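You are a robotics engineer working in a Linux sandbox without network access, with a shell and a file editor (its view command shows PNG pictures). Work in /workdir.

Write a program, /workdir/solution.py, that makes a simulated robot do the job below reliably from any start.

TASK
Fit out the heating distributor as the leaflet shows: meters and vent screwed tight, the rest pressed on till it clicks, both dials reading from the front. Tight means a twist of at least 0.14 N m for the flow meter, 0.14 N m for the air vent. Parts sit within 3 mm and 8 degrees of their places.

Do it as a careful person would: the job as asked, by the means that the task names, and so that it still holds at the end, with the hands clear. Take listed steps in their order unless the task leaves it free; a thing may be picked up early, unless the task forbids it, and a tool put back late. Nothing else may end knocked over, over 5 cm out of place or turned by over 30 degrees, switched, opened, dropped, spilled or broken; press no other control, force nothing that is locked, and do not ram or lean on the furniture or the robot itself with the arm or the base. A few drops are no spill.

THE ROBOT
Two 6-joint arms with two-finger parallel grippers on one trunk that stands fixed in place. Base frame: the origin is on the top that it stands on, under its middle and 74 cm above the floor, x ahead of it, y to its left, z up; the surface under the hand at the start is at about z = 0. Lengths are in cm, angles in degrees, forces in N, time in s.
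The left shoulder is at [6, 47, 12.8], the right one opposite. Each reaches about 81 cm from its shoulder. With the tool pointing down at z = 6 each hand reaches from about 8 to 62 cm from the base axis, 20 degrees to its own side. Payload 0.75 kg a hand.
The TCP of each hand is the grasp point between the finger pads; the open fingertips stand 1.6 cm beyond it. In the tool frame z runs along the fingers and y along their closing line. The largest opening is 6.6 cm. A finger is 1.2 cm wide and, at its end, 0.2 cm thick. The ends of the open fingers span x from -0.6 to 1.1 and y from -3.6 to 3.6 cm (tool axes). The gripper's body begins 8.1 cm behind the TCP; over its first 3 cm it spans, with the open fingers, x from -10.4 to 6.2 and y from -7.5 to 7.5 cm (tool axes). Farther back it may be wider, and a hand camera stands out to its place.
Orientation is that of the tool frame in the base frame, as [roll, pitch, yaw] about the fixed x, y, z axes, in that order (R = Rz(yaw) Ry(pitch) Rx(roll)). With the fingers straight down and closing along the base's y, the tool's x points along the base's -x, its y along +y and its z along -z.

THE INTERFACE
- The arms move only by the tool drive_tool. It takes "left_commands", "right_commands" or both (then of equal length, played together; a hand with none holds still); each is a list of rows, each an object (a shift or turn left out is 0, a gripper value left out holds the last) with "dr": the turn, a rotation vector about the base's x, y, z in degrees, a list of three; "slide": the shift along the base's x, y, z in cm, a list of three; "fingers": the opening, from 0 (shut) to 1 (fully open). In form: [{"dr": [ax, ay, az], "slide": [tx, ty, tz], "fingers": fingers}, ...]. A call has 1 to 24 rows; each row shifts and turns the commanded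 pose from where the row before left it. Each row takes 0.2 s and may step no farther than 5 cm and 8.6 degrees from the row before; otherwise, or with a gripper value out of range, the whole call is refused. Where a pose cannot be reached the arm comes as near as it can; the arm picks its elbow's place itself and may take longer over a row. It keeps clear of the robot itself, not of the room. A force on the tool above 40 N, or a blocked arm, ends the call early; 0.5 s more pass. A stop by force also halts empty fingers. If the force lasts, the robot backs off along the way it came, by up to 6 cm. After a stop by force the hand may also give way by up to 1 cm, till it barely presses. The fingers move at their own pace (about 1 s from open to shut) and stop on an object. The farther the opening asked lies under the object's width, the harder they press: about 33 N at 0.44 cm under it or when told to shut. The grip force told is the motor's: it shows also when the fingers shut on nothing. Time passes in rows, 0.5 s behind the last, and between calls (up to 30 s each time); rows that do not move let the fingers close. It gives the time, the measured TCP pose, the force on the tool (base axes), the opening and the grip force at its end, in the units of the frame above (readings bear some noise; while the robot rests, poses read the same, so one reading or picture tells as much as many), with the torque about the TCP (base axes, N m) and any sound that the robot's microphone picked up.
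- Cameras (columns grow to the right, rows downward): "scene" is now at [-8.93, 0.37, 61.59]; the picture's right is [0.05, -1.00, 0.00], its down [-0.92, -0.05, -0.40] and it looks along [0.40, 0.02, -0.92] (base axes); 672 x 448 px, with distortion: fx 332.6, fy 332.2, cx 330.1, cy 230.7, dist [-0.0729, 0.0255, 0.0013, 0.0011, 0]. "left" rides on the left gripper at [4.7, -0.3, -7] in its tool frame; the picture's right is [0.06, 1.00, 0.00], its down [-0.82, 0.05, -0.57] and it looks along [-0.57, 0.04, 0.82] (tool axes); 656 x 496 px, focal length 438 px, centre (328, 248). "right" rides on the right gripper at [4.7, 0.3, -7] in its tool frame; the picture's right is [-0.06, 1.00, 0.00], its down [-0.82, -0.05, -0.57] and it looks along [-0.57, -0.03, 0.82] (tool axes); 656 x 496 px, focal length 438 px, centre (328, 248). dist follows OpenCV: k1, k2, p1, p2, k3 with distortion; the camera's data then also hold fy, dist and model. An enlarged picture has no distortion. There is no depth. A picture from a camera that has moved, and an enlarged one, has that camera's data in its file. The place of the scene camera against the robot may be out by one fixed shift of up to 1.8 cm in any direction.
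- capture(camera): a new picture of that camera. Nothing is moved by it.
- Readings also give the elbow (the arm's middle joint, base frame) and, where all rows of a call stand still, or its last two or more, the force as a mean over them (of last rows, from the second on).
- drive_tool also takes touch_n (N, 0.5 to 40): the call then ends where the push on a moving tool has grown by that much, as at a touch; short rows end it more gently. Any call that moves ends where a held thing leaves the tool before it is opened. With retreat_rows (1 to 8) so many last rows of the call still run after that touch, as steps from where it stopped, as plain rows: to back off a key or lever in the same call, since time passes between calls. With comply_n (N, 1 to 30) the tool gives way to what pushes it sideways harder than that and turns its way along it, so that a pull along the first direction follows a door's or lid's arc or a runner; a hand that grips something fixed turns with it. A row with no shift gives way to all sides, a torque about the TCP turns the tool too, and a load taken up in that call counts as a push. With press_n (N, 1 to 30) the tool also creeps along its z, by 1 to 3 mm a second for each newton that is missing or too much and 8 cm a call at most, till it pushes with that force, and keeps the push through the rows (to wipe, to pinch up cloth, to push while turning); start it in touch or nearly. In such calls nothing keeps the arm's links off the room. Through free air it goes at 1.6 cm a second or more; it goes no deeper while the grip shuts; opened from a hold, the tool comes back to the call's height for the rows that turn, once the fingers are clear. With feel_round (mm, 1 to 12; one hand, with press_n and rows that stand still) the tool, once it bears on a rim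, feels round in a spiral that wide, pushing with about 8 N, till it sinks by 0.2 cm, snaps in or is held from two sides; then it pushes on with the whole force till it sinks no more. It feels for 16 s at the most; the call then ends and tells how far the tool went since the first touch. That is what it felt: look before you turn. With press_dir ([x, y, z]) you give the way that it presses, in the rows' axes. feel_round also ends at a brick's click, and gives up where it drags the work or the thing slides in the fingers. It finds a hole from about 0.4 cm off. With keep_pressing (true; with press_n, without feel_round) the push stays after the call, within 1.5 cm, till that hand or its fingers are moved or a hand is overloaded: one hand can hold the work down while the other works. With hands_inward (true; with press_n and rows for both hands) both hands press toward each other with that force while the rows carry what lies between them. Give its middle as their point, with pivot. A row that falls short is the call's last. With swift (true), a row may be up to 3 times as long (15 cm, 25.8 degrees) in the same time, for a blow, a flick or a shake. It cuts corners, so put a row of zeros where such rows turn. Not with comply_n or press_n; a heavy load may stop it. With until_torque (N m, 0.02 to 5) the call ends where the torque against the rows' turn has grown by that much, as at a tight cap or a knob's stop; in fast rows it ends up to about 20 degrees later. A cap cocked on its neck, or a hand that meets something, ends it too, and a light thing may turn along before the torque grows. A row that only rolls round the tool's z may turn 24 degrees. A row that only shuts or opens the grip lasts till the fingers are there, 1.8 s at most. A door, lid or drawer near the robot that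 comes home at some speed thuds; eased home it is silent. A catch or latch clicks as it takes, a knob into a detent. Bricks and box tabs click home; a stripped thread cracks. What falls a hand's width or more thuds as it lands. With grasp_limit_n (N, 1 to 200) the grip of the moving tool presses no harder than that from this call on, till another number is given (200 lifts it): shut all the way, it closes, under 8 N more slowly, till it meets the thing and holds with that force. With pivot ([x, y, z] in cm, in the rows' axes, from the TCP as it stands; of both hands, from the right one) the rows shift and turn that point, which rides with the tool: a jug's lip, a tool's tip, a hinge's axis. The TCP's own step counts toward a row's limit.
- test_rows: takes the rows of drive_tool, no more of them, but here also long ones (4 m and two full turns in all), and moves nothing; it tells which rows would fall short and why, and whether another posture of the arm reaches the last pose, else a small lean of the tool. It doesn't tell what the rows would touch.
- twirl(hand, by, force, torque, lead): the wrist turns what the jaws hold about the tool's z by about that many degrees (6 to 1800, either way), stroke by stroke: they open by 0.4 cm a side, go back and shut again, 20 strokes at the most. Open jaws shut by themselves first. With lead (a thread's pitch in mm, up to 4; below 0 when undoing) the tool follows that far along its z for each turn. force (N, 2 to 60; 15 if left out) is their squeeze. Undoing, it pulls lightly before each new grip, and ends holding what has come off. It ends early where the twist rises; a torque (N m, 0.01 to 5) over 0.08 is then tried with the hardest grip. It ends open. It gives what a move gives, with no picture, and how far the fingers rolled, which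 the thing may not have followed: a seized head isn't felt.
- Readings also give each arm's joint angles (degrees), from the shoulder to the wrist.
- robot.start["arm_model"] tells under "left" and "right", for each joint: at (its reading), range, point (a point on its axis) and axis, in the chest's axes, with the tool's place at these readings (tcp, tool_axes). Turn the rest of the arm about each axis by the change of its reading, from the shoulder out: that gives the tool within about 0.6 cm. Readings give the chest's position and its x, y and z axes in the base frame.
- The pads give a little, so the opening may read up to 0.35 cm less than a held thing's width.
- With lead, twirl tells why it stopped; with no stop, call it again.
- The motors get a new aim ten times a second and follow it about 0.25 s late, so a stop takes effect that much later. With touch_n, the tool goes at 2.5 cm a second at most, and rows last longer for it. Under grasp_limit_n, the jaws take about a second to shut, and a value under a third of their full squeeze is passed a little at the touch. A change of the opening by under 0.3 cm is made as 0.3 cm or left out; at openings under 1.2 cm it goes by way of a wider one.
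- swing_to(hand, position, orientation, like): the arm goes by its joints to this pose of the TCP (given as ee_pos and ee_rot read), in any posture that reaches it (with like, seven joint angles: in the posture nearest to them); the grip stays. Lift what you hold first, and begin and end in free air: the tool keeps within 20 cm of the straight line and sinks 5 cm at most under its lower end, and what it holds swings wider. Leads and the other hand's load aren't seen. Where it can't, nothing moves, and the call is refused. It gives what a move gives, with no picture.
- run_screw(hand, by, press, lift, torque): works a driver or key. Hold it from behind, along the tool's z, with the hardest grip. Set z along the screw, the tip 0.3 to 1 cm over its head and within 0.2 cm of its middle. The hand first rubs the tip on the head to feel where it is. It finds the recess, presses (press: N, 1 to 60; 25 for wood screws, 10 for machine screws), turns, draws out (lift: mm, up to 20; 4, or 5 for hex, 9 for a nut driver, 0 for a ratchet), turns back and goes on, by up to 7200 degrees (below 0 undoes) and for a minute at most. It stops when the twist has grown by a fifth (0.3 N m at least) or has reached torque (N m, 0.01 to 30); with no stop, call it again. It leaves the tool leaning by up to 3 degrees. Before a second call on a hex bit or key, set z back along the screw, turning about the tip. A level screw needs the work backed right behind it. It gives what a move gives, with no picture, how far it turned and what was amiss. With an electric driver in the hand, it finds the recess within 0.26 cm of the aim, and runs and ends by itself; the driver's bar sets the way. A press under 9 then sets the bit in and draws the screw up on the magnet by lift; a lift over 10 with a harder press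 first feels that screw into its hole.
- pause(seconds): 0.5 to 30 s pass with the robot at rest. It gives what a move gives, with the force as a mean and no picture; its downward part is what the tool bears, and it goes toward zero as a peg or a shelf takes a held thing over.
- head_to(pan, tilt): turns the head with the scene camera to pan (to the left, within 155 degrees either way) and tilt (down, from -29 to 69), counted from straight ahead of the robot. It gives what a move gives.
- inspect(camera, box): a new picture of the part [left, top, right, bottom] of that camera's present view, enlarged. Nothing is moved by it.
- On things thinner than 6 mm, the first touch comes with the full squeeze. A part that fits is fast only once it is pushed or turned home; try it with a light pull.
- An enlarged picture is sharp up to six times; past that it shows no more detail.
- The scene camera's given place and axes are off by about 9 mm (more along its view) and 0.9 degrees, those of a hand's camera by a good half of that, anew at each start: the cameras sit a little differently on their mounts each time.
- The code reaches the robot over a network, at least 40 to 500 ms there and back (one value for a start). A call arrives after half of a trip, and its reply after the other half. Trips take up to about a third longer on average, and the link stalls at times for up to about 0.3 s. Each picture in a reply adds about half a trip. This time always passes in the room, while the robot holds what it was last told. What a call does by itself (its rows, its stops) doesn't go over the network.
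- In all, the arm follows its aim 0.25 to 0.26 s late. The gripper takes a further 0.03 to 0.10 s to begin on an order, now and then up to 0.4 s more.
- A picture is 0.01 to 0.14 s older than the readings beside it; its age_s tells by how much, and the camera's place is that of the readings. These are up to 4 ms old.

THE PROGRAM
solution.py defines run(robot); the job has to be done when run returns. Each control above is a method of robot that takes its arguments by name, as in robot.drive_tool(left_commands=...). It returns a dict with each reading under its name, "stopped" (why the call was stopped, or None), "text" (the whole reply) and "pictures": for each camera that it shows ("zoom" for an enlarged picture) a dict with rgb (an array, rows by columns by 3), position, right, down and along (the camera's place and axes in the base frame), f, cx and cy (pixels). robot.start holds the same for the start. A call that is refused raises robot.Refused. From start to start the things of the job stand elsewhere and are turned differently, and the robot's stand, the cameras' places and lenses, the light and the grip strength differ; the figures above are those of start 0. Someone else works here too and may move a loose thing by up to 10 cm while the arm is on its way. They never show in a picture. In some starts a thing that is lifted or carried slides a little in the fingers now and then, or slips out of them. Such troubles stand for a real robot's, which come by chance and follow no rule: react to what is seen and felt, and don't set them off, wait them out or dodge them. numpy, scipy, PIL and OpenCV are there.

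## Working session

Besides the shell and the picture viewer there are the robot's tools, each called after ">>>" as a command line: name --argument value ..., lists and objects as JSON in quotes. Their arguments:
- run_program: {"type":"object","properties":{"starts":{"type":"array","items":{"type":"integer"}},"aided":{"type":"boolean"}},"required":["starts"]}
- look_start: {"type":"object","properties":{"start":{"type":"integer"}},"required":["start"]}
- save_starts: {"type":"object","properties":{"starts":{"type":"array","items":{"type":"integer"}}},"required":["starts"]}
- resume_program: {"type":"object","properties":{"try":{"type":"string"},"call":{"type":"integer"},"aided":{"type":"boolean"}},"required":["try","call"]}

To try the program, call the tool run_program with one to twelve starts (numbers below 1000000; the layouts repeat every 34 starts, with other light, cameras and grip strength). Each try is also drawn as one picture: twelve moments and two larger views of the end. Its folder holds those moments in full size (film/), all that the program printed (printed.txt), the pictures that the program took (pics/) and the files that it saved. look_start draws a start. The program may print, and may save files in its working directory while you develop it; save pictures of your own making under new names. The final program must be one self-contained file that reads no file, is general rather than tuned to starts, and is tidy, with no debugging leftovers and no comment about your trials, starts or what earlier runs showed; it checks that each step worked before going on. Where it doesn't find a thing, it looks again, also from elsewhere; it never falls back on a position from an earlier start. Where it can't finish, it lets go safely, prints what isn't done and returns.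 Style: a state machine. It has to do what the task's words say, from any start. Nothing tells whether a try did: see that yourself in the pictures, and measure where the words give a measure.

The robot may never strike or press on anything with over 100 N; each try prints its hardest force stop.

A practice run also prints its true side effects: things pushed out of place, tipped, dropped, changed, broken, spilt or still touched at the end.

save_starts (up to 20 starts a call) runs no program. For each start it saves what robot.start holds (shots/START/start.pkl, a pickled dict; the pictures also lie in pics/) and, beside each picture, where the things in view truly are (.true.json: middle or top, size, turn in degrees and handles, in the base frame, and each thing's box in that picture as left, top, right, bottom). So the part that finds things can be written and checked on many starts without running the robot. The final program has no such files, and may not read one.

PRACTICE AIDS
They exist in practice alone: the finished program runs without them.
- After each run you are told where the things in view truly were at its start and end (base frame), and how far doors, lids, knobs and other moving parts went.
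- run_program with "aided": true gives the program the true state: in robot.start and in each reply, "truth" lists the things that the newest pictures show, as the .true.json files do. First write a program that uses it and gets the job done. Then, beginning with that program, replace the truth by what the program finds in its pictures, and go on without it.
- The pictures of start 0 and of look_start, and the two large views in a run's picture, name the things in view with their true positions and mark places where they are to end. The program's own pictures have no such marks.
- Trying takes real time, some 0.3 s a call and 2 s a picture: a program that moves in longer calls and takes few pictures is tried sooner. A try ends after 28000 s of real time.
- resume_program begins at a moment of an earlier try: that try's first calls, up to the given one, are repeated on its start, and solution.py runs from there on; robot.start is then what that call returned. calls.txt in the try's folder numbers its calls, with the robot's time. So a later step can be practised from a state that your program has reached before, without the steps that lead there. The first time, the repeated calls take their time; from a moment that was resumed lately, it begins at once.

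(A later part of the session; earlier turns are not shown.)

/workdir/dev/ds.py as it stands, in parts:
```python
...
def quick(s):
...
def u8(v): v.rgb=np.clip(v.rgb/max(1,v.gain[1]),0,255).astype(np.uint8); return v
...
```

```bash
cd /workdir && cat src/f_finding.py dev/ds.py dev/exp.py dev/x2.py dev/x3.py dev/lib.py
```

```text
# ------------------------------------------------------------- finding things

BOARD_COLOUR, TABLE_COLOUR = np.array([150, 128, 102]), np.array([190, 154, 106])
PLAN_CELL, STAMP_CELL = 0.4, 0.25
PLAN = grid(np.arange(-8, 72, PLAN_CELL), np.arange(-66, 66, PLAN_CELL))

Sighting = namedtuple("Sighting", "kind pose spread support agreement share evidence")


def plan_at(height):
    return np.dstack([PLAN, np.full(PLAN.shape[:2], height)])


def paints_of(colours):
    """How much each colour looks like each paint, from 0 to 1."""
    r, g, b = np.moveaxis(np.log(np.maximum(colours, 0) + 12), -1, 0)
    warmth = g - b
    redness = r - g - 0.04 - 0.5 * warmth
    red = ramp(redness, 0.15, 0.35) * ramp(warmth, 0.6, 0.45)
    blue = ramp(warmth, -0.12, -0.25)
    plain = ramp(warmth, 0.18, 0.08) * (1 - blue) * (1 - red)
    black = ramp(g, 4.5, 4.2) * ramp(warmth, 0.35, 0.2) * (1 - blue) * (1 - red)
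    return {"red": red, "blue": blue, "black": black,
            "orange": ramp(redness, 0.06, 0.14) * ramp(warmth, 0.35, 0.5),
            "brass": ramp(warmth, 0.42, 0.55) * ramp(redness, 0.15, 0.08),
            "white": plain * ramp(g, 4.0, 4.7),
            "grey": plain * ramp(g, 3.5, 3.9) * ramp(g, 5.8, 5.4),
            "hollow": 0.3 + 0.7 * np.maximum(plain, black),
            "clear": 0.3 + 0.7 * np.maximum(np.maximum(plain, black), red)}


def balance(view, bench, others):
    """Takes out the picture's brightness and colour cast, going by the board and the table."""
    points = view.at_height(grid(*(np.linspace(4, n - 5, 45) for n in view.size)), BOARD_TOP)
    local = place(inverse(bench), points)[..., :2]
    seen = view.bare(points, others) & np.all((local > TABLE_LOW) & (local < TABLE_HIGH), -1)
    board = np.all(np.abs(local) < BOARD_HALF, -1)
    if np.sum(seen & board) > 150:
        seen &= board
    if seen.sum() > 20:
        ratios = view.sample(points) / np.where(board[..., None], BOARD_COLOUR, TABLE_COLOUR)
        ratios = np.log(ratios[seen] + 0.01)
        view.gain *= np.exp(np.median(ratios - ratios[:, 1:2], 0) + np.percentile(ratios[:, 1], 60))


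def find_site(view, marks, yaws):
    """Where on the table a pattern of painted marks fits best, and how well."""
    maps = {(point[2], paint): None for point, paint, _ in marks}
    for height, paint in maps:
        shown = paints_of(view.sample(plan_at(height)))[paint]
        maps[height, paint] = np.pad(cv2.GaussianBlur(shown, (0, 0), 0.8), 120)
    best, (rows, columns) = (0, None), PLAN.shape[:2]
    for yaw in yaws:
        score = np.zeros((rows, columns), np.float32)
        for point, paint, weight in marks:
            i, j = np.round(place(about(2, yaw), point)[:2] / PLAN_CELL).astype(int) + 120
            score += weight * maps[point[2], paint][i:i + rows, j:j + columns]
        if score.max() > best[0]:
            best = score.max(), pose((*PLAN.reshape(-1, 2)[score.argmax()], 0)) @ about(2, yaw)
    return best[1], best[0] / sum(max(weight, 0) for _, _, weight in marks)


def paints_seen(kind, eye, points):
    """The paint of a part on each line of sight, in the part's own frame; empty beside it."""
    met = kind.solid.meet(eye, unit(points.reshape(-1, 3) - eye))
    return np.where(np.isfinite(met.min(1)), kind.solid.paints[met.argmin(1)], "").reshape(points.shape[:-1])


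@functools.cache
def stamp_of(kind, slant):
    """A part's paints and a rim round them, seen with its axis at this slant from the line of sight."""
    count = 2 * int((kind.solid.size + 0.5) / STAMP_CELL)
    steps = np.arange(-count, count + 1) * STAMP_CELL / 2
    to_part = pose(kind.solid.middle) @ about(1, -slant)
    points = place(to_part, np.pad(grid(steps, steps), ((0, 0), (0, 0), (0, 1))))
    seen = paints_seen(kind, place(to_part, -40 * Z), points)
    rim = cv2.dilate((seen != "").astype(np.uint8), np.ones((7, 7))) > (seen != "")
    layers = np.dstack([*(seen == paint for paint in np.unique(kind.solid.paints)), rim])
    return cv2.GaussianBlur(layers.astype(np.float32), (0, 0), 0.8)


@functools.cache
def resting_axes(kind):
    """Directions that a resting part's axis may have, and how likely each is."""
    found = [(about(2, heading) @ about(1, tilt), weight) for tilts, weight in zip(kind.tilts, (1, 0.9))
             for tilt in tilts
             for heading in np.linspace(0, 360, max(1, round(30 * np.sin(np.radians(tilt)))), endpoint=False)]
    return np.array([frame[:3, 2] for frame, _ in found]), np.array([weight for _, weight in found])


def blobs(view, kinds, bench, others):
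    """Places where a kind's telling paint shows, with the kind."""
    if not kinds:
        return
    points = plan_at(2.5)
    local = place(inverse(bench), points)[..., :2]
    wanted = np.all((local > TABLE_LOW) & (local < TABLE_HIGH - [4, 2]), -1)
    wanted &= length(points - view.eye) < min(view.focal / 8.5, view.eye[2] / 0.45)
    wanted[wanted] = view.bare(points[wanted], others)
    shown = paints_of(view.sample(points))
    wanted = cv2.erode(wanted.astype(np.float32), np.ones((3, 3)))
    for kind in kinds:
        paint, width = shown[kind.paint] * wanted, 0.75 * kind.radius / PLAN_CELL
        near, far = (cv2.GaussianBlur(paint, (0, 0), sigma) for sigma in (width, 2.5 * width))
        area = (near - far) * 12 * (width * PLAN_CELL) ** 2
        peaks = (area > kind.area) & (area == cv2.dilate(area, np.ones((7, 7))))
        found = list(points[peaks][np.argsort(-area[peaks])][:16])
        for hole in kind.holes:
            point = view.at_height(view.pixels(place(bench, hole + kind.solid.middle)), 2.5)
            if wanted.ravel()[length(points - point).argmin()] and all(length(point - other) > 1.5 for other in found):
                found.append(point)
        yield from ((kind, point) for point in found)


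def likely_poses(view, kind, point, others):
    """Poses of a part near a point whose paints match the picture's; their depth is still open."""
    count = int((kind.solid.size + 0.5) / STAMP_CELL)
    points, axes = view.across(point, count * STAMP_CELL + 2, STAMP_CELL)
    fine = view.across(point, count * STAMP_CELL + 2, STAMP_CELL / 2)[0]
    shown = paints_of(view.sample(fine))
    layers = np.dstack([*(2 * shown[paint] - 1 for paint in np.unique(kind.solid.paints)), -0.6 * shown[kind.paint]])
    layers = cv2.pyrDown(layers) * view.bare(points, others)[..., None]
    directions, weights = resting_axes(kind)
    size, stamps = 2 * count + 1, []
    for direction in directions @ axes:
        matrix = cv2.getRotationMatrix2D((2.0 * count,) * 2, float(bearing(direction)), 0.5) - [0, 0, count]
        stamps.append(cv2.warpAffine(stamp_of(kind, 6 * round(angle(direction, Z) / 6)), matrix, (size, size)))
    windows = np.lib.stride_tricks.sliding_window_view(layers, stamps[0].shape)
    scores = windows.reshape(-1, stamps[0].size) @ np.reshape(stamps, (len(stamps), -1)).T * STAMP_CELL ** 2
    middles = points[count:-count, count:-count].reshape(-1, 3)[scores.argmax(0)]
    scores, found = scores.max(0) * weights, []
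    least = max(0.6 * kind.area, 0.7 * scores.max())
    count, apart = (6, 13) if kind.height < 2 else (3, 25)
    while len(found) < count:
        best = np.argmax(scores if found else scores * (weights == 1))
        if scores[best] > least:
            found.append(along_axis(middles[best], directions[best]) @ pose(-kind.solid.middle))
            scores[angle(directions, directions[best]) < (apart if len(found) > 1 else 10)] = 0
        elif scores.max() > least:
            weights = np.ones_like(weights)
        else:
            break
    return found


def at_rest(view, kind, frame, bench, ground):
    """A pose slid along the line of sight to where the part lies on the ground or stands in a rack's hole."""
    ray = unit(place(frame, kind.solid.middle) - view.eye)
    down, drops = ray / -ray[2], np.arange(-4, 4, 0.25)
    room = ground.headroom(place(frame, kind.solid.skin(0.5)) + drops[:, None, None] * down, -0.2)
    drops = list((drops + np.minimum(room, 0.25))[:-1][(room[:-1] >= 0) & (room[1:] < 0)])
    for hole in kind.holes:
        if angle(frame[:3, 2], Z) < 15 and length(np.cross(place(bench, hole + kind.solid.middle) - view.eye, ray)) < 0.8:
            drops.append(frame[2, 3] - hole[2])
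    return [shifted(frame, drop * down) for drop in drops]


def judged(view, kind, fit, spread, others):
    """A fit with how much of the part shows and how well the paints agree."""
    points, _ = view.across(place(fit.pose, kind.solid.middle), kind.solid.size, 0.2)
    to_part = inverse(fit.pose)
    paints = paints_seen(kind, place(to_part, view.eye), place(to_part, points))
    seen = paints != ""
    whole = seen.sum()
    seen[seen] = view.bare(points[seen], others)
    shown = paints_of(view.sample(points))
    agreed = sum(shown[paint][seen & (paints == paint)].sum() for paint in np.unique(kind.solid.paints))
    agreement = agreed / max(seen.sum(), 1)
    evidence = seen.sum() * 0.04 * (2 * agreement - 1) * fit.support
    return Sighting(kind, fit.pose, spread, fit.support, agreement, seen.sum() / max(whole, 1), evidence)


def oddness(kind, frame):
    """How many degrees a part's tilt is from the usual ones."""
    return np.abs(np.subtract(kind.tilts[0], angle(frame[:3, 2], Z))).min()


def quality(sighting):
    odd = np.interp(oddness(sighting.kind, sighting.pose), (4, 12, 90), (0, 0.04, 0.15))
    return sighting.support + sighting.agreement - 0.2 * (1 - sighting.share) - odd


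def believable(sighting):
    return sighting.share > 0.3 and sighting.support > 0.52 and quality(sighting) > 1.25


def merit(sighting):
    return sighting.evidence * (quality(sighting) - 0.8)


def sight(view, kind, point, bench, ground, others):
    """The best explanation of a blob as a part of this kind."""
    found, coarse = [], max(2.0, 0.22 * view.scale(point))
    for guess in likely_poses(view, kind, point, others):
        prior = certainty([0.5, 0.5, 0.2, *[3 if angle(guess[:3, 2], Z) < 1 else 7] * 3])
        for frame in at_rest(view, kind, guess, bench, ground):
            frame = view.refine(kind.solid, frame, prior, others, widths=coarse * np.array([1, 0.7, 0.45])).pose
            frame = min(at_rest(view, kind, frame, bench, ground), key=lambda rest: abs(rest[2, 3] - frame[2, 3]),
                        default=frame)
            fit = view.refine(kind.solid, frame, prior, others, widths=(0.35 * coarse + 0.7, 1, 1))
            edge_on = abs(angle(fit.pose[:3, 2], point - view.eye) - 90) < 25
            if not (kind is RING and edge_on and oddness(kind, fit.pose) > 50):
                found.append(judged(view, kind, fit, np.linalg.inv(prior + fit.information), others))
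    return max(filter(believable, found), key=merit, default=None)


def find_parts(view, kinds, bench, ground, others):
    """Parts in a view, the plainest first, each accounting for pixels that none before it has."""
    taken, others = [], list(others)
    for group in ((METER, VENT, COLLAR, ACTUATOR, RED_DIAL, BLUE_DIAL), (RING,)):
        found = [sight(view, kind, point, bench, ground, others)
                 for kind, point in blobs(view, [kind for kind in group if kind in kinds], bench, others)]
        for sighting in sorted(filter(None, found), key=merit, reverse=True):
            if believable(judged(view, sighting.kind, sighting, None, others)):
                taken.append(sighting)
                others.append(Body(sighting.kind.solid, sighting.pose))
    return taken


def faced(view, kind, frame, others=()):
    """A dial's pose turned so that y points to the top of its print, or None if that can't be read."""
    bearings, radii = np.arange(0, 360, 2.0), np.arange(0.15, 1.3, 0.05)
    points = place(frame, radii[:, None, None] * about(2, bearings)[:, :3, 0] + Z * kind.height)
    if angle(frame[:3, 2], view.eye - points[0, 0]) > 68 or view.bare(points, others).mean() < 0.93:
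        return None
    ink = -np.log(view.sample(points) + 12)
    ink -= np.percentile(ink, 30, axis=1, keepdims=True)
    stroke = np.sum(ink[radii < 0.72].mean(2) * radii[radii < 0.72, None], 0)
    needle = bearings[stroke.argmax()]
    if stroke[np.abs(wrap(bearings - needle)) > 40].max() > 0.75 * stroke.max():
        return None
    numbers = ink[radii > 0.8].mean((0, 2)) * (np.abs(wrap(bearings - needle)) > 30)
    phase = np.degrees(np.angle(np.sum(numbers * np.exp(6j * np.radians(bearings - needle))))) / 6
    return frame @ about(2, needle + phase - NEEDLE) if abs(phase) < 15 else None


from lib import *
STARTS=[0,2,3,4,6,7,9,11,13,14,15,16]
def load(s):
    d=pickle.load(open(f'/workdir/runs/014_start{s}/data.pkl','rb')); d['start']=pickle.load(open(f'/workdir/shots/{s}/start.pkl','rb')); return d
def fixed(cal):
    B=cal.site(BENCH); D=cal.site(DISTRIBUTOR)
    return [Body(DISTRIBUTOR,D),*(Body(b,D) for b in DISTRIBUTOR_FEET),*(Body(b,cal.leaf) for b in LEAFLET if hasattr(cal,'leaf')),*(Body(b,np.eye(4)) for b in STANDS)]
def calibrated(s,bench=True):
    d=load(s); cal=Calibration(d['start']); sup=[]
    for h,i in zip(HANDS,(0,7)): f=cal.see_fingers(d['hand'][i],h); sup.append('F%d'%(f.support*100 if f else 0))
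    v=cal.view(mosaic(d['plain'],d['scene']),'scene',camera_pose(d['plain']))
    balance(v,pose([32,0,0]),[])
    B,sb=find_site(v,BENCH_MARKS,np.arange(-30,31,1.5)); cal.set_site(BENCH,B,2); balance(v,B,[])
    D,sd=find_site(v,DISTRIBUTOR_MARKS,np.arange(0,360,3)); cal.set_site(DISTRIBUTOR,D,2); sup.append('%.2f %.2f'%(sb,sd))
    mk=lambda p:cal.view(p,p['hand'],p['read'],p['w'])
    for w in [v]+d['hand']+[v]:
        w=w if w is v else mk(w); w.camera=cal.camera(*w.source)
        f=cal.see(w,DISTRIBUTOR); g=(bench or w is v) and cal.see(w,BENCH,[Body(DISTRIBUTOR,cal.site(DISTRIBUTOR))]); sup.append('%d/%d'%(f.support*100 if f else 0,g.support*100 if g else 0))
    return d,cal,v,[mk(p) for p in d['hand']],' '.join(sup)
def quick(s):
    import os
    f=f'/tmp/cal{s}.pkl'
    if not os.path.exists(f):
        d,cal,v,hv,sup=calibrated(s); pickle.dump((cal.state,cal.spread),open(f,'wb'))
    d=load(s); cal=Calibration(d['start']); cal.state,cal.spread=pickle.load(open(f,'rb'))
    v=cal.view(mosaic(d['plain'],d['scene']),'scene',camera_pose(d['plain'])); hv=[cal.view(p,p['hand'],p['read'],p['w']) for p in d['hand']]
    for w in [v]+hv: balance(w,cal.site(BENCH),fixed(cal))
    cal.leaf,sc=find_site(v,LEAFLET_MARKS,cal.state[35]+np.arange(-3,3.1,1)); cal.ls=(round(sc,2),place(inverse(cal.site(BENCH)),cal.leaf[:3,3])[:2])
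    return d,cal,v,hv
def u8(v): v.rgb=np.clip(v.rgb/max(1,v.gain[1]),0,255).astype(np.uint8); return v
COL=dict(zip(KINDS,[(0,255,0),(0,255,255),(255,255,0),(255,0,255),(0,160,0),(0,255,255),(255,128,0)]))
import pickle,time
np.set_printoptions(precision=2,suppress=True,linewidth=170)
LOG=open('log.txt','w')
def log(*a): print(*a,file=LOG,flush=True)
class Spy:
    def __init__(s,r): s.r=r; s.start=r.start; s.Refused=r.Refused; s.n=0; s.last=r.start; s.verbose=False
    def __getattr__(s,name):
        def call(**k):
            x=getattr(s.r,name)(**k); s.n+=1; s.last=x
            extra=[l for l in x['text'].split('\n') if l.strip() and not l.startswith(('left_','right_','time_s','chest','head pan','left joints','right joints'))]
            if name not in('capture','inspect') and (extra or s.verbose): log('  #%d'%s.n,name,{a:b for a,b in k.items() if 'commands' not in a},'|'.join(extra)[:600],{a:b for a,b in x.items() if not a.startswith(('left','right','time_s','chest','head pan','pictures','text','truth','stopped'))})
            return x
        return call
def draw(v,solid,T,others=(),img=None,col=(0,255,0)):
    P,_=v.open_edges(solid,T,others); uv=v.pixels(place(T,P))
    if img is None: img=v.rgb.copy()
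    for u in uv: cv2.circle(img,(int(u[0]*16),int(u[1]*16)),10,col,-1,cv2.LINE_AA,4)
    return img
NS=[0]
def save(img,name):
    NS[0]+=1; cv2.imwrite('v%03d_%s.jpg'%(NS[0],name),img[...,::-1])
def downward(hand,point,spin=0,lean=0):
    return pose(point)@about(2,bearing(np.asarray(point)-SHOULDER[hand])+spin)@about(1,-lean)@POINTING_DOWN
def state(a,tag=''):
    r=a.reply; h=a.hand; t=a.tool
    log(tag,'t',r['time_s'],'p',t[:3,3],'z',np.degrees(t[:2,2]),'F',r[h+'_force'],'T',r[h+'_torque'],'w',r[h+'_width'],r[h+'_gripper_force'])
def truth(robot,name):
    x=robot.last.get('truth') or []
    x=x['things'] if isinstance(x,dict) else x
    return [t for t in x if t['name']==name]
def line_to(a,goal,**k):
    tw=twist_to(a.tool,goal); n=int(max(length(tw[:3])/2,length(tw[3:])/8))+1; t0=a.tool
    return a.follow([joints_for(a.hand,nudged(t0,tw*(i+1)/n)) for i in range(n)],**k)
def setup(robot,hands=HANDS):
    robot=Spy(robot); cal=Calibration(robot.start); arms={h:Arm(robot,h,cal) for h in HANDS}
    for h in HANDS: cal.see_fingers(robot.start['pictures'][h],h)
    D=truth(robot,'heating distributor')[0]; cal.set_distributor(pose([*D['centre'][:2],0])@about(2,D['yaw']),0.3)
    for h in hands:
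        a=arms[h]; s=1 if h=='left' else -1; c=cal.distributor()[:3,3]
        for off,z,spin,lean in (((0,8*s),24,0,15),((2,10*s),19,40,5),((-3,6*s),19,-40,20),((0,4*s),15,0,15)):
            a.follow([joints_for(h,downward(h,[c[0]+off[0],c[1]+off[1],z],spin,lean))]); v=a.look(); f=cal.see_distributor(v,h,a.read); log(h,f and round(f.support,2))
        a.follow([joints_for(h,downward(h,[28,42*s,22]))])
    log(cal.state)
    return robot,cal,arms
def find(a,kind,T,spread=(0.5,0.5,0.1,1,1,0.01),others=()):
    v=a.look(); f=v.locate(kind.solid,T,certainty(np.array(spread,float)),others); save(draw(v,kind.solid,f.pose,others),kind.name.split()[-1]); log('find',kind.name,round(f.support,2),f.count,twist_to(T,f.pose)); return f.pose

def pick(a,kind,T,height,spin=0,lean=0,limit=200):
    h=a.hand
    def grasp(T): return downward(h,T[:3,3]+Z*(height+(FINGERTIP if lean==0 else 1.0)*np.cos(np.radians(lean))),spin,lean)@pose([-0.15,0,0 if lean==0 else 0])
    def g_(T):
        g=downward(h,T[:3,3]+Z*height,spin,lean); return g@pose([-0.15,0,-FINGERTIP])
    a.follow([joints_for(h,shifted(g_(T),Z*12))]); line_to(a,shifted(g_(T),Z*7),opening=min(6.6,2*kind.radius+1.6)); T=find(a,kind,T)
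    line_to(a,shifted(g_(T),Z*3)); T=find(a,kind,T,(0.2,0.2,0.1,1,1,0.01)); g=g_(T); line_to(a,shifted(g,Z*0.8)); line_to(a,g); a.settle(g); log('err',twist_to(a.tool,g))
    a.grip(0,grasp_limit_n=limit); state(a,'shut'); hold=inverse(a.tool)@T
    line_to(a,shifted(g,Z*3)); hold=inverse(a.tool)@find(a,kind,a.tool@hold,(0.2,0.2,0.2,3,3,0.01)); line_to(a,shifted(g,Z*17)); return hold
def offer(a,kind,seat,hold,spin=0,lean=0,high=7,others=()):
    h=a.hand; cal=a.calibration
    def above(z):
        S=place(cal.distributor(),kind.seats[seat])+Z*z
        g=downward(h,S,spin,lean); P=g@hold; g=pose(axes=turn_between(P[:3,2],Z))@g; return shifted(g,S-(g@hold)[:3,3])
    a.follow([joints_for(h,above(high))]); line_to(a,above(kind.entry+1.0))
    v=a.look(); f=cal.see_distributor(v,h,a.read,[Body(kind.solid,a.tool@hold),*others]); f2=v.locate(kind.solid,v.camera@inverse(cal.mount(h))@hold,certainty(np.array([0.1,0.1,0.1,2,2,0.01])))
    save(draw(v,kind.solid,f2.pose,img=draw(v,DISTRIBUTOR,cal.distributor(),[Body(kind.solid,a.tool@hold),*others]),col=(255,0,255)),'over'); h2=cal.mount(h)@inverse(v.camera)@f2.pose; log('D',f and round(f.support,2),'hold change',twist_to(hold,h2)); hold=h2
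    a.settle(above(kind.entry+0.3)); log('err',twist_to(a.tool,above(kind.entry+0.3)))
    return hold,above
def rel(a,kind,seat,hold):
    P=a.tool@hold; return np.r_[P[:3,3]-place(a.calibration.distributor(),kind.seats[seat]),np.degrees(P[:2,2])]
def seen(a,kind,seat,T,others=()):
    v=a.look(); f=a.calibration.see_distributor(v,a.hand,a.read,[Body(kind.solid,T),*others]); f2=v.locate(kind.solid,T,certainty(np.array([0.15,0.15,0.3,3,3,0.01])),[Body(DISTRIBUTOR,a.calibration.distributor())]); save(draw(v,kind.solid,f2.pose),'seen')
    log('   SEEN',round(f2.support,2),f2.pose[:3,3]-place(a.calibration.distributor(),kind.seats[seat]),np.degrees(f2.pose[:2,2]),'D',a.calibration.state[30:])
def near(robot,name,p):
    L=truth(robot,name)
    if L: t=min(L,key=lambda t:length(np.array(t['centre'][:2])-p[:2])); return t['centre'],t['yaw'],t['tilt'],t['foot_top_z']
def push(a,goal,force,point=None):
    q=joints_for(a.hand,goal)-a.calibration.offsets(a.hand); J=jacobian(a.hand,q); F=-Z*force
    M=np.zeros(3) if point is None else np.cross(point-goal[:3,3],F)
    tau=np.degrees(J[:3].T@F)+J[3:].T@M; dq=tau/STIFFNESS
    c=tool_at(a.hand,q+a.lag(q,np.clip(dq/0.2,-1,1))+dq); log('   push',force,twist_to(goal,c)); return a.drive([c])
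def screw(a,kind,seat,robot,limit,height):
    h=a.hand; cal=a.calibration; S=place(cal.distributor(),kind.seats[seat])
    def at(spin,dz): return downward(h,S+Z*(height+dz+FINGERTIP),spin)
    spin=0; sink=0.45
    for k in range(6):
        for s0 in np.arange(spin,-150,-50):
            a.follow([joints_for(h,at(s0-25,sink-0.1)),joints_for(h,at(s0-50,sink-0.1))],until_torque=0.22); state(a,'turn %d'%(s0-50)); log('      ',a.tool[:3,3]-S,near(robot,kind.name,S),a.reply['stopped'])
            if a.reply['stopped']: break
        seen(a,kind,seat,pose(S+Z*sink))
        stopped=a.reply['stopped']; cur=wrap(bearing(-a.tool[:3,0])-bearing(S-SHOULDER[h]))
        a.grip(2*kind.radius+0.6); sink=max(0,sink-0.1)
        if stopped: return
        a.follow([joints_for(h,at(s,sink)) for s in np.linspace(cur,150,8)[1:]]); a.settle(at(150,sink)); a.grip(0,grasp_limit_n=limit); spin=150; state(a,'regrip')
def run(robot):
    robot,cal,arms=setup(robot,['left']); a=arms['left']; h='left'
    st=lambda n:[t for t in robot.start['truth'] if t['name']==n and t['tilt']<5]
    M=st('flow meter'); placed=[]
    for i in (0,1):
        hold=pick(a,METER,pose([*M[i+1]['centre'][:2],1.4]),2.1); hold,above=offer(a,METER,i,hold,others=placed)
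        line_to(a,above(0.3)); log('rel',rel(a,METER,i,hold))
        screw(a,METER,i,robot,(15,200)[i],2.1); placed.append(Body(METER.solid,pose(place(cal.distributor(),METER.seats[i]))))
        line_to(a,shifted(a.tool,Z*7)); a.follow([joints_for(h,downward(h,[28,32,22]))])
    for kind,i,t,hh in ((COLLAR,0,st('lock collar')[0],0.25),(RING,0,st('adaptor ring')[3],0.2)):
        hold=pick(a,kind,pose([*t['centre'][:2],t['foot_top_z'][0]]),hh); hold,above=offer(a,kind,i,hold,high=8,others=placed)
        for z in np.arange(kind.entry-0.3,0,-0.4):
            line_to(a,above(z)); state(a,'down'); log('   rel',z,rel(a,kind,i,hold))
        for F in (3,6,10,14,18,24):
            push(a,above(0),F); state(a,'push'); log('   rel',rel(a,kind,i,hold),near(robot,kind.name,above(0)[:3,3]))
        seen(a,kind,i,a.tool@hold); push(a,above(0),0); a.grip(2*kind.radius+0.8); line_to(a,shifted(a.tool,Z*7)); seen(a,kind,i,pose(place(cal.distributor(),kind.seats[i]))); a.follow([joints_for(h,downward(h,[28,32,22]))])
def aim(h,target,dist,spin=0,lean=0):
    g=downward(h,target,spin,lean); ray=np.array([-0.3,0,0.954]); return g@pose(-(np.array([4.7,0,-7])+ray*dist))
def run(robot):
    robot=Spy(robot); cal=Calibration(robot.start); arms={h:Arm(robot,h,cal) for h in HANDS}; out={'scene':[],'hand':[],'truth':robot.start['truth']}
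    for h in HANDS:
        a=arms[h]; s=1 if h=='left' else -1; a.follow([joints_for(h,downward(h,[26,47*s,26]))])
    robot.head_to(pan=0,tilt=56); r=robot.capture(camera='scene'); out['plain']=r['pictures']['scene']; out['truth']=r['truth']
    for top in (70,219):
        for left in (0,224,448):
            r=robot.inspect(camera='scene',box=[left,top,left+224,top+149]); out['scene'].append(r['pictures']['zoom'])
    c=np.array([t for t in out['truth'] if t['name']=='heating distributor'][0]['centre'])
    for h in HANDS:
        a=arms[h]; s=1 if h=='left' else -1
        for tg,dist,spin,lean in (([c[0],c[1]+5*s,8],25,0,10),([c[0],c[1]+7*s,8],20,45,0),([c[0]-2,c[1]+3*s,8],20,-40,20),([44,c[1]+8*s,1],36,0,0),([44,32*s,1],32,0,0),([27,30*s,1],32,0,0),([25,34*s,1],20,0,0)):
            q=joints_for(h,aim(h,np.array(tg,float),dist,spin,lean))
            while joint_margin(q)<8: lean+=5; q=joints_for(h,aim(h,np.array(tg,float),dist,spin,lean))
            a.follow([q]); r=robot.capture(camera=h); out['hand'].append(dict(r['pictures'][h],hand=h,read=a.read,w=a.opening,truth=r['truth']))
        a.follow([joints_for(h,downward(h,[26,47*s,26]))])
    pickle.dump(out,open('data.pkl','wb'))
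import sys,glob,pickle,time,json
sys.path.insert(0,'/workdir')
for _f in sorted(glob.glob('/workdir/src/*.py')): exec(compile(open(_f).read(),_f,'exec'))
from mont import mont
np.set_printoptions(precision=2,suppress=True,linewidth=170)
def draw(v,solid,T,others=(),img=None,scale=1,col=(0,255,0)):
    P,_=v.open_edges(solid,T,others); uv=v.pixels(place(T,P))
    if img is None: img=cv2.resize(v.rgb,None,fx=scale,fy=scale,interpolation=cv2.INTER_CUBIC)
    for u in (uv+0.5)*scale-0.5: cv2.circle(img,(int(u[0]*16),int(u[1]*16)),12,col,-1,cv2.LINE_AA,4)
    return img
def oldview(cal,pic):
    if pic['cam']=='scene': told=camera_pose(pic); return View(pic,cal.camera('scene',told)),told
    h=pic['hand']; q=joints_for(h,pose(pic['tp'],pic['tR']))
    return View(pic,cal.camera(h,q),finger_bodies(tool_at(h,q+cal.offsets(h)),pic['w'])),q
def bundle(make,p,free,items,widths,reg=1.0):
    """items: [view,pose,prior,expected,others]"""
    for sg in widths:
        S=make(p); Ss=[make({**p,k:p[k]+1e-7}) for k in free]
        A=np.eye(len(free))*reg; b=np.zeros(len(free)); scs=[]
        for it in items:
            v,T,prior,T0,oth=it; f=v.refine(S,T0,prior,oth,T,(sg,sg)); T=it[1]=f.pose; scs.append(f.support)
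            if f.count<20: continue
            eye=place(inverse(T),v.eye); P,D=S.edges(eye); ok=v.shows(place(T,P),oth)&(S.depth(eye,unit(P-eye))>length(P-eye)-0.25)
            uv,nn,J=v.outline(T,P[ok],D[ok]); off,w=v.steps_across(uv,nn,int(2.5*sg+2))
            e=w*np.exp(-0.5*(off/sg)**2); tot=e.sum(1); tgt=(e*off).sum(1)/(tot+1e-9); W=tot/(tot+0.3)/6/sg**2; K=[]
            for s2 in Ss:
                P2=s2.edges(eye)[0]
                K.append(((v.pixels(place(T,P2[ok]))-uv)*nn).sum(1)/1e-7 if len(P2)==len(P) else np.zeros(ok.sum()))
            K=np.clip(np.array(K).T,-500,500); H=(J.T*W)@J+prior; C=(K.T*W)@J
            A+=(K.T*W)@K-C@np.linalg.solve(H,C.T); b+=(K.T*W)@tgt-C@np.linalg.solve(H,(J.T*W)@tgt-prior@twist_to(T0,T))
        for k,x in zip(free,np.linalg.solve(A,b)): p[k]+=1.2*x
    return np.mean(scs)
```

```bash
cd /workdir/dev && export OMP_NUM_THREADS=1 && cat t_det2.py && python3 -c "
from ds import *
d,cal,v,hv=quick(0)
u8(v); cv2.imwrite('/tmp/s0.png',cv2.resize(v.rgb,None,fx=0.75,fy=0.75,interpolation=cv2.INTER_AREA)[...,::-1]); print(v.rgb.shape)
for t in d['truth']: print(t)
" | cut -c1-220; ls ../runs; tail -60 ../runs/013*/log.txt | cut -c1-220
```

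```text
from ds import *
mode=sys.argv[1]; crops=[]; rows=[]; N=[0,0,0]; T=0
def crop(v,p,f,txt):
    img=v.rgb.copy()
    if f: draw(v,f.kind.solid,f.pose,img=img,col=COL[f.kind])
    u=v.pixels(p); r=int(4.5*v.scale(p)); c=cv2.resize(cv2.getRectSubPix(img,(2*r,2*r),(float(u[0]),float(u[1]))),(130,130)); cv2.putText(c,txt,(2,14),0,0.34,(255,255,255),1); crops.append(c)
for s in [int(a) for a in sys.argv[2:]] or STARTS:
    d,cal,v,hv=quick(s); B=cal.site(BENCH); ground=Terrain([Body(b,B) for b in BENCH.blocks])
    D=[t for t in d['truth'] if t['name']=='heating distributor'][0]; G=cal.site(DISTRIBUTOR)@inverse(pose([*D['centre'][:2],0])@about(2,D['yaw']))
    SF=find_parts(v,KINDS,B,ground,fixed(cal))
    for i,(w,tr) in enumerate([(v,d['truth'])] if mode=='s' else [(w,p['truth']) for w,p in zip(hv,d['hand'])]):
        t=time.time(); cal.see(w,DISTRIBUTOR); F=SF if w is v else find_parts(w,KINDS,B,ground,fixed(cal)); T+=time.time()-t; u8(w); used=[]
        for t in tr:
            k=[k for k in KINDS if k.name==t['name']]
            if not k: continue
            k=k[0]; c=place(G,t['centre']); C=[f for f in F if f.kind is k and length(place(f.pose,k.solid.middle)-c)<2]
            if C:
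                f=C[0]; used.append(f); N[0]+=1; e=place(f.pose,k.solid.middle)-c; dt=angle(f.pose[:3,2],Z)-t['tilt']; rows.append([KINDS.index(k),*e,dt,f.support,f.agreement,f.share])
                if length(e)>0.8 or abs(dt)>12: crop(w,c,f,'%d.%d BAD %.1f %d %d/%d'%(s,i,length(e),dt,f.support*100,f.agreement*100))
            elif w.bare(c+np.array([[0,0,0],[1,0,0],[-1,0,0],[0,1,0],[0,-1,0]]),fixed(cal)).all() and length(c-w.eye)<(110 if w is v else 45): N[1]+=1; crop(w,c,None,'%d.%d MISS %s'%(s,i,k.name[-6:]))
        for f in F:
            if not any(f is u for u in used) and (f.kind not in(ACTUATOR,RED_DIAL,BLUE_DIAL) or f.support<0.6 or (w is not v and not any(g.kind is f.kind and length(g.pose[:3,3]-f.pose[:3,3])<2 for g in SF))): N[2]+=1; crop(w,place(f.pose,f.kind.solid.middle),f,'%d.%d FALSE %d/%d/%d'%(s,i,f.support*100,f.agreement*100,f.share*100))
    if mode=='s': print(s,*cal.ls,[sum(f.kind is k for f in F) for k in KINDS],end='; ')
rows=np.array(rows); print('\nhit miss false',N,'time',T,len(crops))
for k in range(5): r=rows[rows[:,0]==k]; print(KINDS[k].name,'med',np.median(r[:,1:],0),'p90',np.percentile(abs(r[:,1:5]),90,0),'p5',np.percentile(r[:,5:7],5,0))
mont(crops[:72],12)
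(861, 1916, 3)
{'name': 'heating distributor', 'centre': [30.1, 6.0, 5.5], 'size': [32.8, 14.4, 8.6], 'yaw': -91.0, 'tilt': 0, 'foot_top_z': [1.2, 9.8]}
{'name': 'flow meter', 'centre': [41.0, 43.7, 4.8], 'size': [2.4, 2.4, 6.8], 'yaw': -91.0, 'tilt': 0, 'foot_top_z': [1.4, 8.2]}
{'name': 'flow meter', 'centre': [41.0, 38.1, 4.8], 'size': [2.4, 2.4, 6.8], 'yaw': -91.0, 'tilt': 0, 'foot_top_z': [1.4, 8.2]}
{'name': 'flow meter', 'centre': [40.9, 32.5, 4.8], 'size': [2.4, 2.4, 6.8], 'yaw': -91.0, 'tilt': 0, 'foot_top_z': [1.4, 8.2]}
{'name': 'flow meter', 'centre': [41.8, 23.5, 2.4], 'size': [2.4, 2.4, 6.8], 'yaw': -156.0, 'tilt': 90, 'foot_top_z': [1.2, 3.6]}
{'name': 'air vent', 'centre': [40.2, -32.0, 5.2], 'size': [2.8, 2.8, 6.0], 'yaw': -91.0, 'tilt': 0, 'foot_top_z': [2.2, 8.2]}
{'name': 'lock collar', 'centre': [34.2, 28.8, 1.9], 'size': [3.2, 3.4, 1.3], 'yaw': -91.0, 'tilt': 0, 'foot_top_z': [1.2, 2.5]}
{'name': 'lock collar', 'centre': [34.4, 37.7, 1.9], 'size': [3.2, 3.4, 1.3], 'yaw': -168.0, 'tilt': 0, 'foot_top_z': [1.2, 2.5]}
{'name': 'lock collar', 'centre': [48.7, 33.0, 0.7], 'size': [3.2, 3.4, 1.3], 'yaw': -121.0, 'tilt': 0, 'foot_top_z': [0.0, 1.3]}
{'name': 'lock collar', 'centre': [26.7, 37.5, 1.9], 'size': [3.2, 3.4, 1.3], 'yaw': 94.0, 'tilt': 0, 'foot_top_z': [1.2, 2.5]}
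{'name': 'adaptor ring', 'centre': [46.0, 40.2, 1.8], 'size': [3.0, 3.2, 1.1], 'yaw': -30.0, 'tilt': 0, 'foot_top_z': [1.2, 2.3]}
{'name': 'adaptor ring', 'centre': [28.6, 45.9, 1.8], 'size': [3.0, 3.2, 1.1], 'yaw': -29.0, 'tilt': 0, 'foot_top_z': [1.2, 2.3]}
{'name': 'adaptor ring', 'centre': [22.8, 45.6, 1.8], 'size': [3.0, 3.2, 1.1], 'yaw': 105.0, 'tilt': 0, 'foot_top_z': [1.2, 2.3]}
{'name': 'adaptor ring', 'centre': [21.8, 29.4, 1.8], 'size': [3.0, 3.2, 1.1], 'yaw': -26.0, 'tilt': 0, 'foot_top_z': [1.2, 2.3]}
{'name': 'actuator head', 'centre': [42.0, -1.6, 3.2], 'size': [4.0, 4.0, 5.1], 'yaw': 43.0, 'tilt': 90, 'foot_top_z': [1.2, 5.2]}
{'name': 'actuator head', 'centre': [31.1, -26.1, 3.2], 'size': [4.0, 4.0, 5.1], 'yaw': -117.0, 'tilt': 90, 'foot_top_z': [1.2, 5.2]}
002_start0
003_start4
004_start1
005_start0
006_start0
006_start1
006_start2
006_start3
007_start0
007_start2
007_start3
008_start0
008_start1
009_start0
010_start0
011_start0
012_start0
013_start0
014_start0
014_start11
014_start13
014_start14
014_start15
014_start16
014_start2
014_start3
014_start4
014_start6
014_start7
014_start9
push t 379.1 p [33.57 13.03 11.02] z [ 0.17 -0.29] F [0.3, 0.4, 19.4] T [0.25, 0.16, -0.04] w 3.15 33.2
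   rel [-0.13  0.02  0.1   0.07  0.19] ([33.6, 13.2, 9.8], -105.0, 6, [8.9, 10.7])
   push 14 [-0.18  0.2  -1.57  2.22  0.89  0.82]
  #228 drive_tool {} heard: snap {'heard': 'snap'}
push t 379.9 p [33.57 13.   10.9 ] z [ 0.1  -0.36] F [2.0, -3.6, 21.9] T [0.21, 0.02, 0.03] w 3.15 33.1
   rel [-0.13 -0.01 -0.02  0.14  0.26] ([33.7, 13.2, 9.7], -105.0, 3, [8.9, 10.5])
   push 18 [-0.32  0.32 -2.    2.7   1.39  0.85]
push t 380.6 p [33.57 13.02 10.84] z [ 0.02 -0.42] F [2.3, -0.8, 27.8] T [0.31, 0.04, -0.01] w 3.15 32.8
   rel [-0.13  0.01 -0.08  0.21  0.32] ([33.7, 13.2, 9.7], -105.0, 1, [9.0, 10.4])
   push 24 [-0.53  0.51 -2.64  3.43  2.14  0.88]
push t 381.5 p [33.56 13.03 10.82] z [-0.05 -0.49] F [2.9, -0.7, 30.3] T [0.25, 0.16, -0.03] w 3.15 32.9
   rel [-0.15  0.02 -0.1   0.29  0.39] ([33.7, 13.2, 9.7], -105.0, 0, [9.0, 10.3])
   SEEN 0.59 [-0.17  0.04 -0.03] [0.81 0.29] D [ 29.8    6.17 -91.09]
   push 0 [ 0.48 -0.35  1.09 -0.63 -1.98  0.71]
   SEEN 0.59 [-0.06  0.02 -0.06] [0.03 0.63] D [ 29.77   6.16 -91.09]
find adaptor ring 0.77 370 [-0.25  0.09 -0.11 -0.21  0.12 -0.  ]
find adaptor ring 0.14 368 [-0.36  0.5  -0.07 -0.06  0.01 -0.  ]
err [ 0.03  0.04 -0.01  0.08 -0.02 -0.02]
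shut t 396.9 p [21.28 29.84  2.77] z [-0.02 -0.09] F [0.4, 0.4, 3.0] T [0.19, 0.25, 0.03] w 0.0 25.9
find adaptor ring 0.14 155 [ 0.04 -0.08 -0.01  1.65  1.29 -0.  ]
D 0.61 hold change [ 0.   -0.    0.   -0.46 -0.3   0.02]
err [-0.   -0.06 -0.02 -0.23 -0.01 -0.18]
down t 406.0 p [26.35 13.34 11.36] z [ 0.76 -1.8 ] F [2.4, -3.4, 21.2] T [0.49, 0.25, 0.02] w 0.0 25.9
   rel 0.8999999999999999 [ 0.03  0.05  1.51 -0.21  0.12]
down t 406.8 p [26.37 13.3  11.35] z [ 1.   -2.36] F [1.1, 0.3, 28.0] T [0.62, 0.27, -0.06] w 0.0 25.9
   rel 0.4999999999999999 [ 0.06 -0.    1.51 -0.44  0.68]
  #258 drive_tool {} stops so far: 1, the hardest at 44 N|stopped in row 1 (left hand): the force on the tool passed its limit at 44 N (the readings are from after the stop); the commanded pose is now the measured one {'
down t 407.9 p [26.59 13.23 11.39] z [ 1.62 -3.14] F [2.3, -2.8, 1.0] T [0.06, -0.05, 0.05] w 0.0 0.0
   rel 0.09999999999999987 [ 0.3  -0.1   1.55 -1.07  1.47]
   push 3 [ 0.23 -0.07 -0.34  0.92 -0.62  0.64]
  #259 drive_tool {} stops so far: 1, the hardest at 44 N {'stops so far': '1, the hardest at 44 N'}
push t 408.7 p [26.53 13.22 11.37] z [ 1.63 -3.14] F [0.4, 4.1, 31.5] T [0.3, 0.38, -0.03] w 0.0 0.1
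   rel [ 0.24 -0.11  1.53 -1.07  1.46] ([22.5, 38.2, 1.8], -21.0, 0, [1.2, 2.3])
   push 6 [ 0.13  0.05 -0.63  1.35 -0.29  0.66]
  #260 drive_tool {} stops so far: 1, the hardest at 44 N {'stops so far': '1, the hardest at 44 N'}
push t 409.5 p [26.53 13.22 11.36] z [ 1.63 -3.14] F [1.4, 1.4, 33.7] T [0.27, 0.29, -0.01] w 0.0 0.0
   rel [ 0.24 -0.11  1.52 -1.07  1.46] ([22.5, 38.2, 1.8], -21.0, 0, [1.2, 2.3])
   push 10 [-0.    0.22 -1.    1.93  0.15  0.69]
  #261 drive_tool {} stops so far: 2, the hardest at 44 N|stopped in row 1 (left hand): the force on the tool passed its limit at 40 N (the readings are from after the stop); the commanded pose is now the measured one {'
push t 410.5 p [26.55 13.23 11.37] z [ 1.71 -3.08] F [0.0, 1.6, 1.5] T [-0.04, 0.08, 0.06] w 0.0 0.1
   rel [ 0.26 -0.09  1.53 -1.15  1.41] ([22.5, 38.2, 1.8], -21.0, 0, [1.2, 2.3])
   push 14 [-0.14  0.39 -1.37  2.5   0.59  0.72]
  #262 drive_tool {} stops so far: 3, the hardest at 44 N|stopped in row 1 (left hand): the force on the tool passed its limit at 43 N (the readings are from after the stop); the commanded pose is now the measured one {'
push t 411.6 p [26.55 13.23 11.37] z [ 1.68 -3.22] F [0.5, 0.3, 1.9] T [-0.09, 0.1, 0.01] w 0.0 0.1
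   rel [ 0.26 -0.1   1.53 -1.12  1.54] ([22.5, 38.2, 1.8], -21.0, 0, [1.2, 2.3])
   push 18 [-0.27  0.57 -1.74  3.09  1.01  0.75]
  #263 drive_tool {} stops so far: 4, the hardest at 44 N|stopped in row 2 (left hand): the force on the tool passed its limit at 40 N (the readings are from after the stop); the commanded pose is now the measured one {'
push t 412.9 p [26.55 13.23 11.38] z [ 1.68 -3.22] F [-0.7, 1.6, 0.9] T [0.0, 0.09, 0.05] w 0.0 0.1
   rel [ 0.26 -0.1   1.54 -1.12  1.54] ([22.5, 38.2, 1.8], -21.0, 0, [1.2, 2.3])
   push 24 [-0.46  0.83 -2.28  3.93  1.59  0.77]
  #264 drive_tool {} stops so far: 5, the hardest at 44 N|stopped in row 2 (left hand): the force on the tool passed its limit at 44 N (the readings are from after the stop); the commanded pose is now the measured one {'
push t 414.1 p [26.55 13.23 11.37] z [ 1.6  -3.28] F [-0.5, -0.6, 2.6] T [-0.04, 0.08, 0.02] w 0.0 0.0
   rel [ 0.26 -0.1   1.53 -1.04  1.6 ] ([22.5, 38.2, 1.8], -21.0, 0, [1.2, 2.3])
   SEEN 0.31 [-0.22  0.    0.9 ] [-5.22  1.21] D [ 29.76   6.12 -91.1 ]
   push 0 [ 0.49 -0.42  0.9  -0.82 -1.72  0.63]
  #266 drive_tool {} stops so far: 5, the hardest at 44 N {'stops so far': '5, the hardest at 44 N'}
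  #267 drive_tool {} stops so far: 5, the hardest at 44 N {'stops so far': '5, the hardest at 44 N'}
  #268 drive_tool {} stops so far: 5, the hardest at 44 N {'stops so far': '5, the hardest at 44 N'}
   SEEN 0.42 [-0.22  0.21 -0.49] [-1.26 -2.03] D [ 29.76   6.13 -91.11]
  #270 drive_tool {} stops so far: 5, the hardest at 44 N {'stops so far': '5, the hardest at 44 N'}
```

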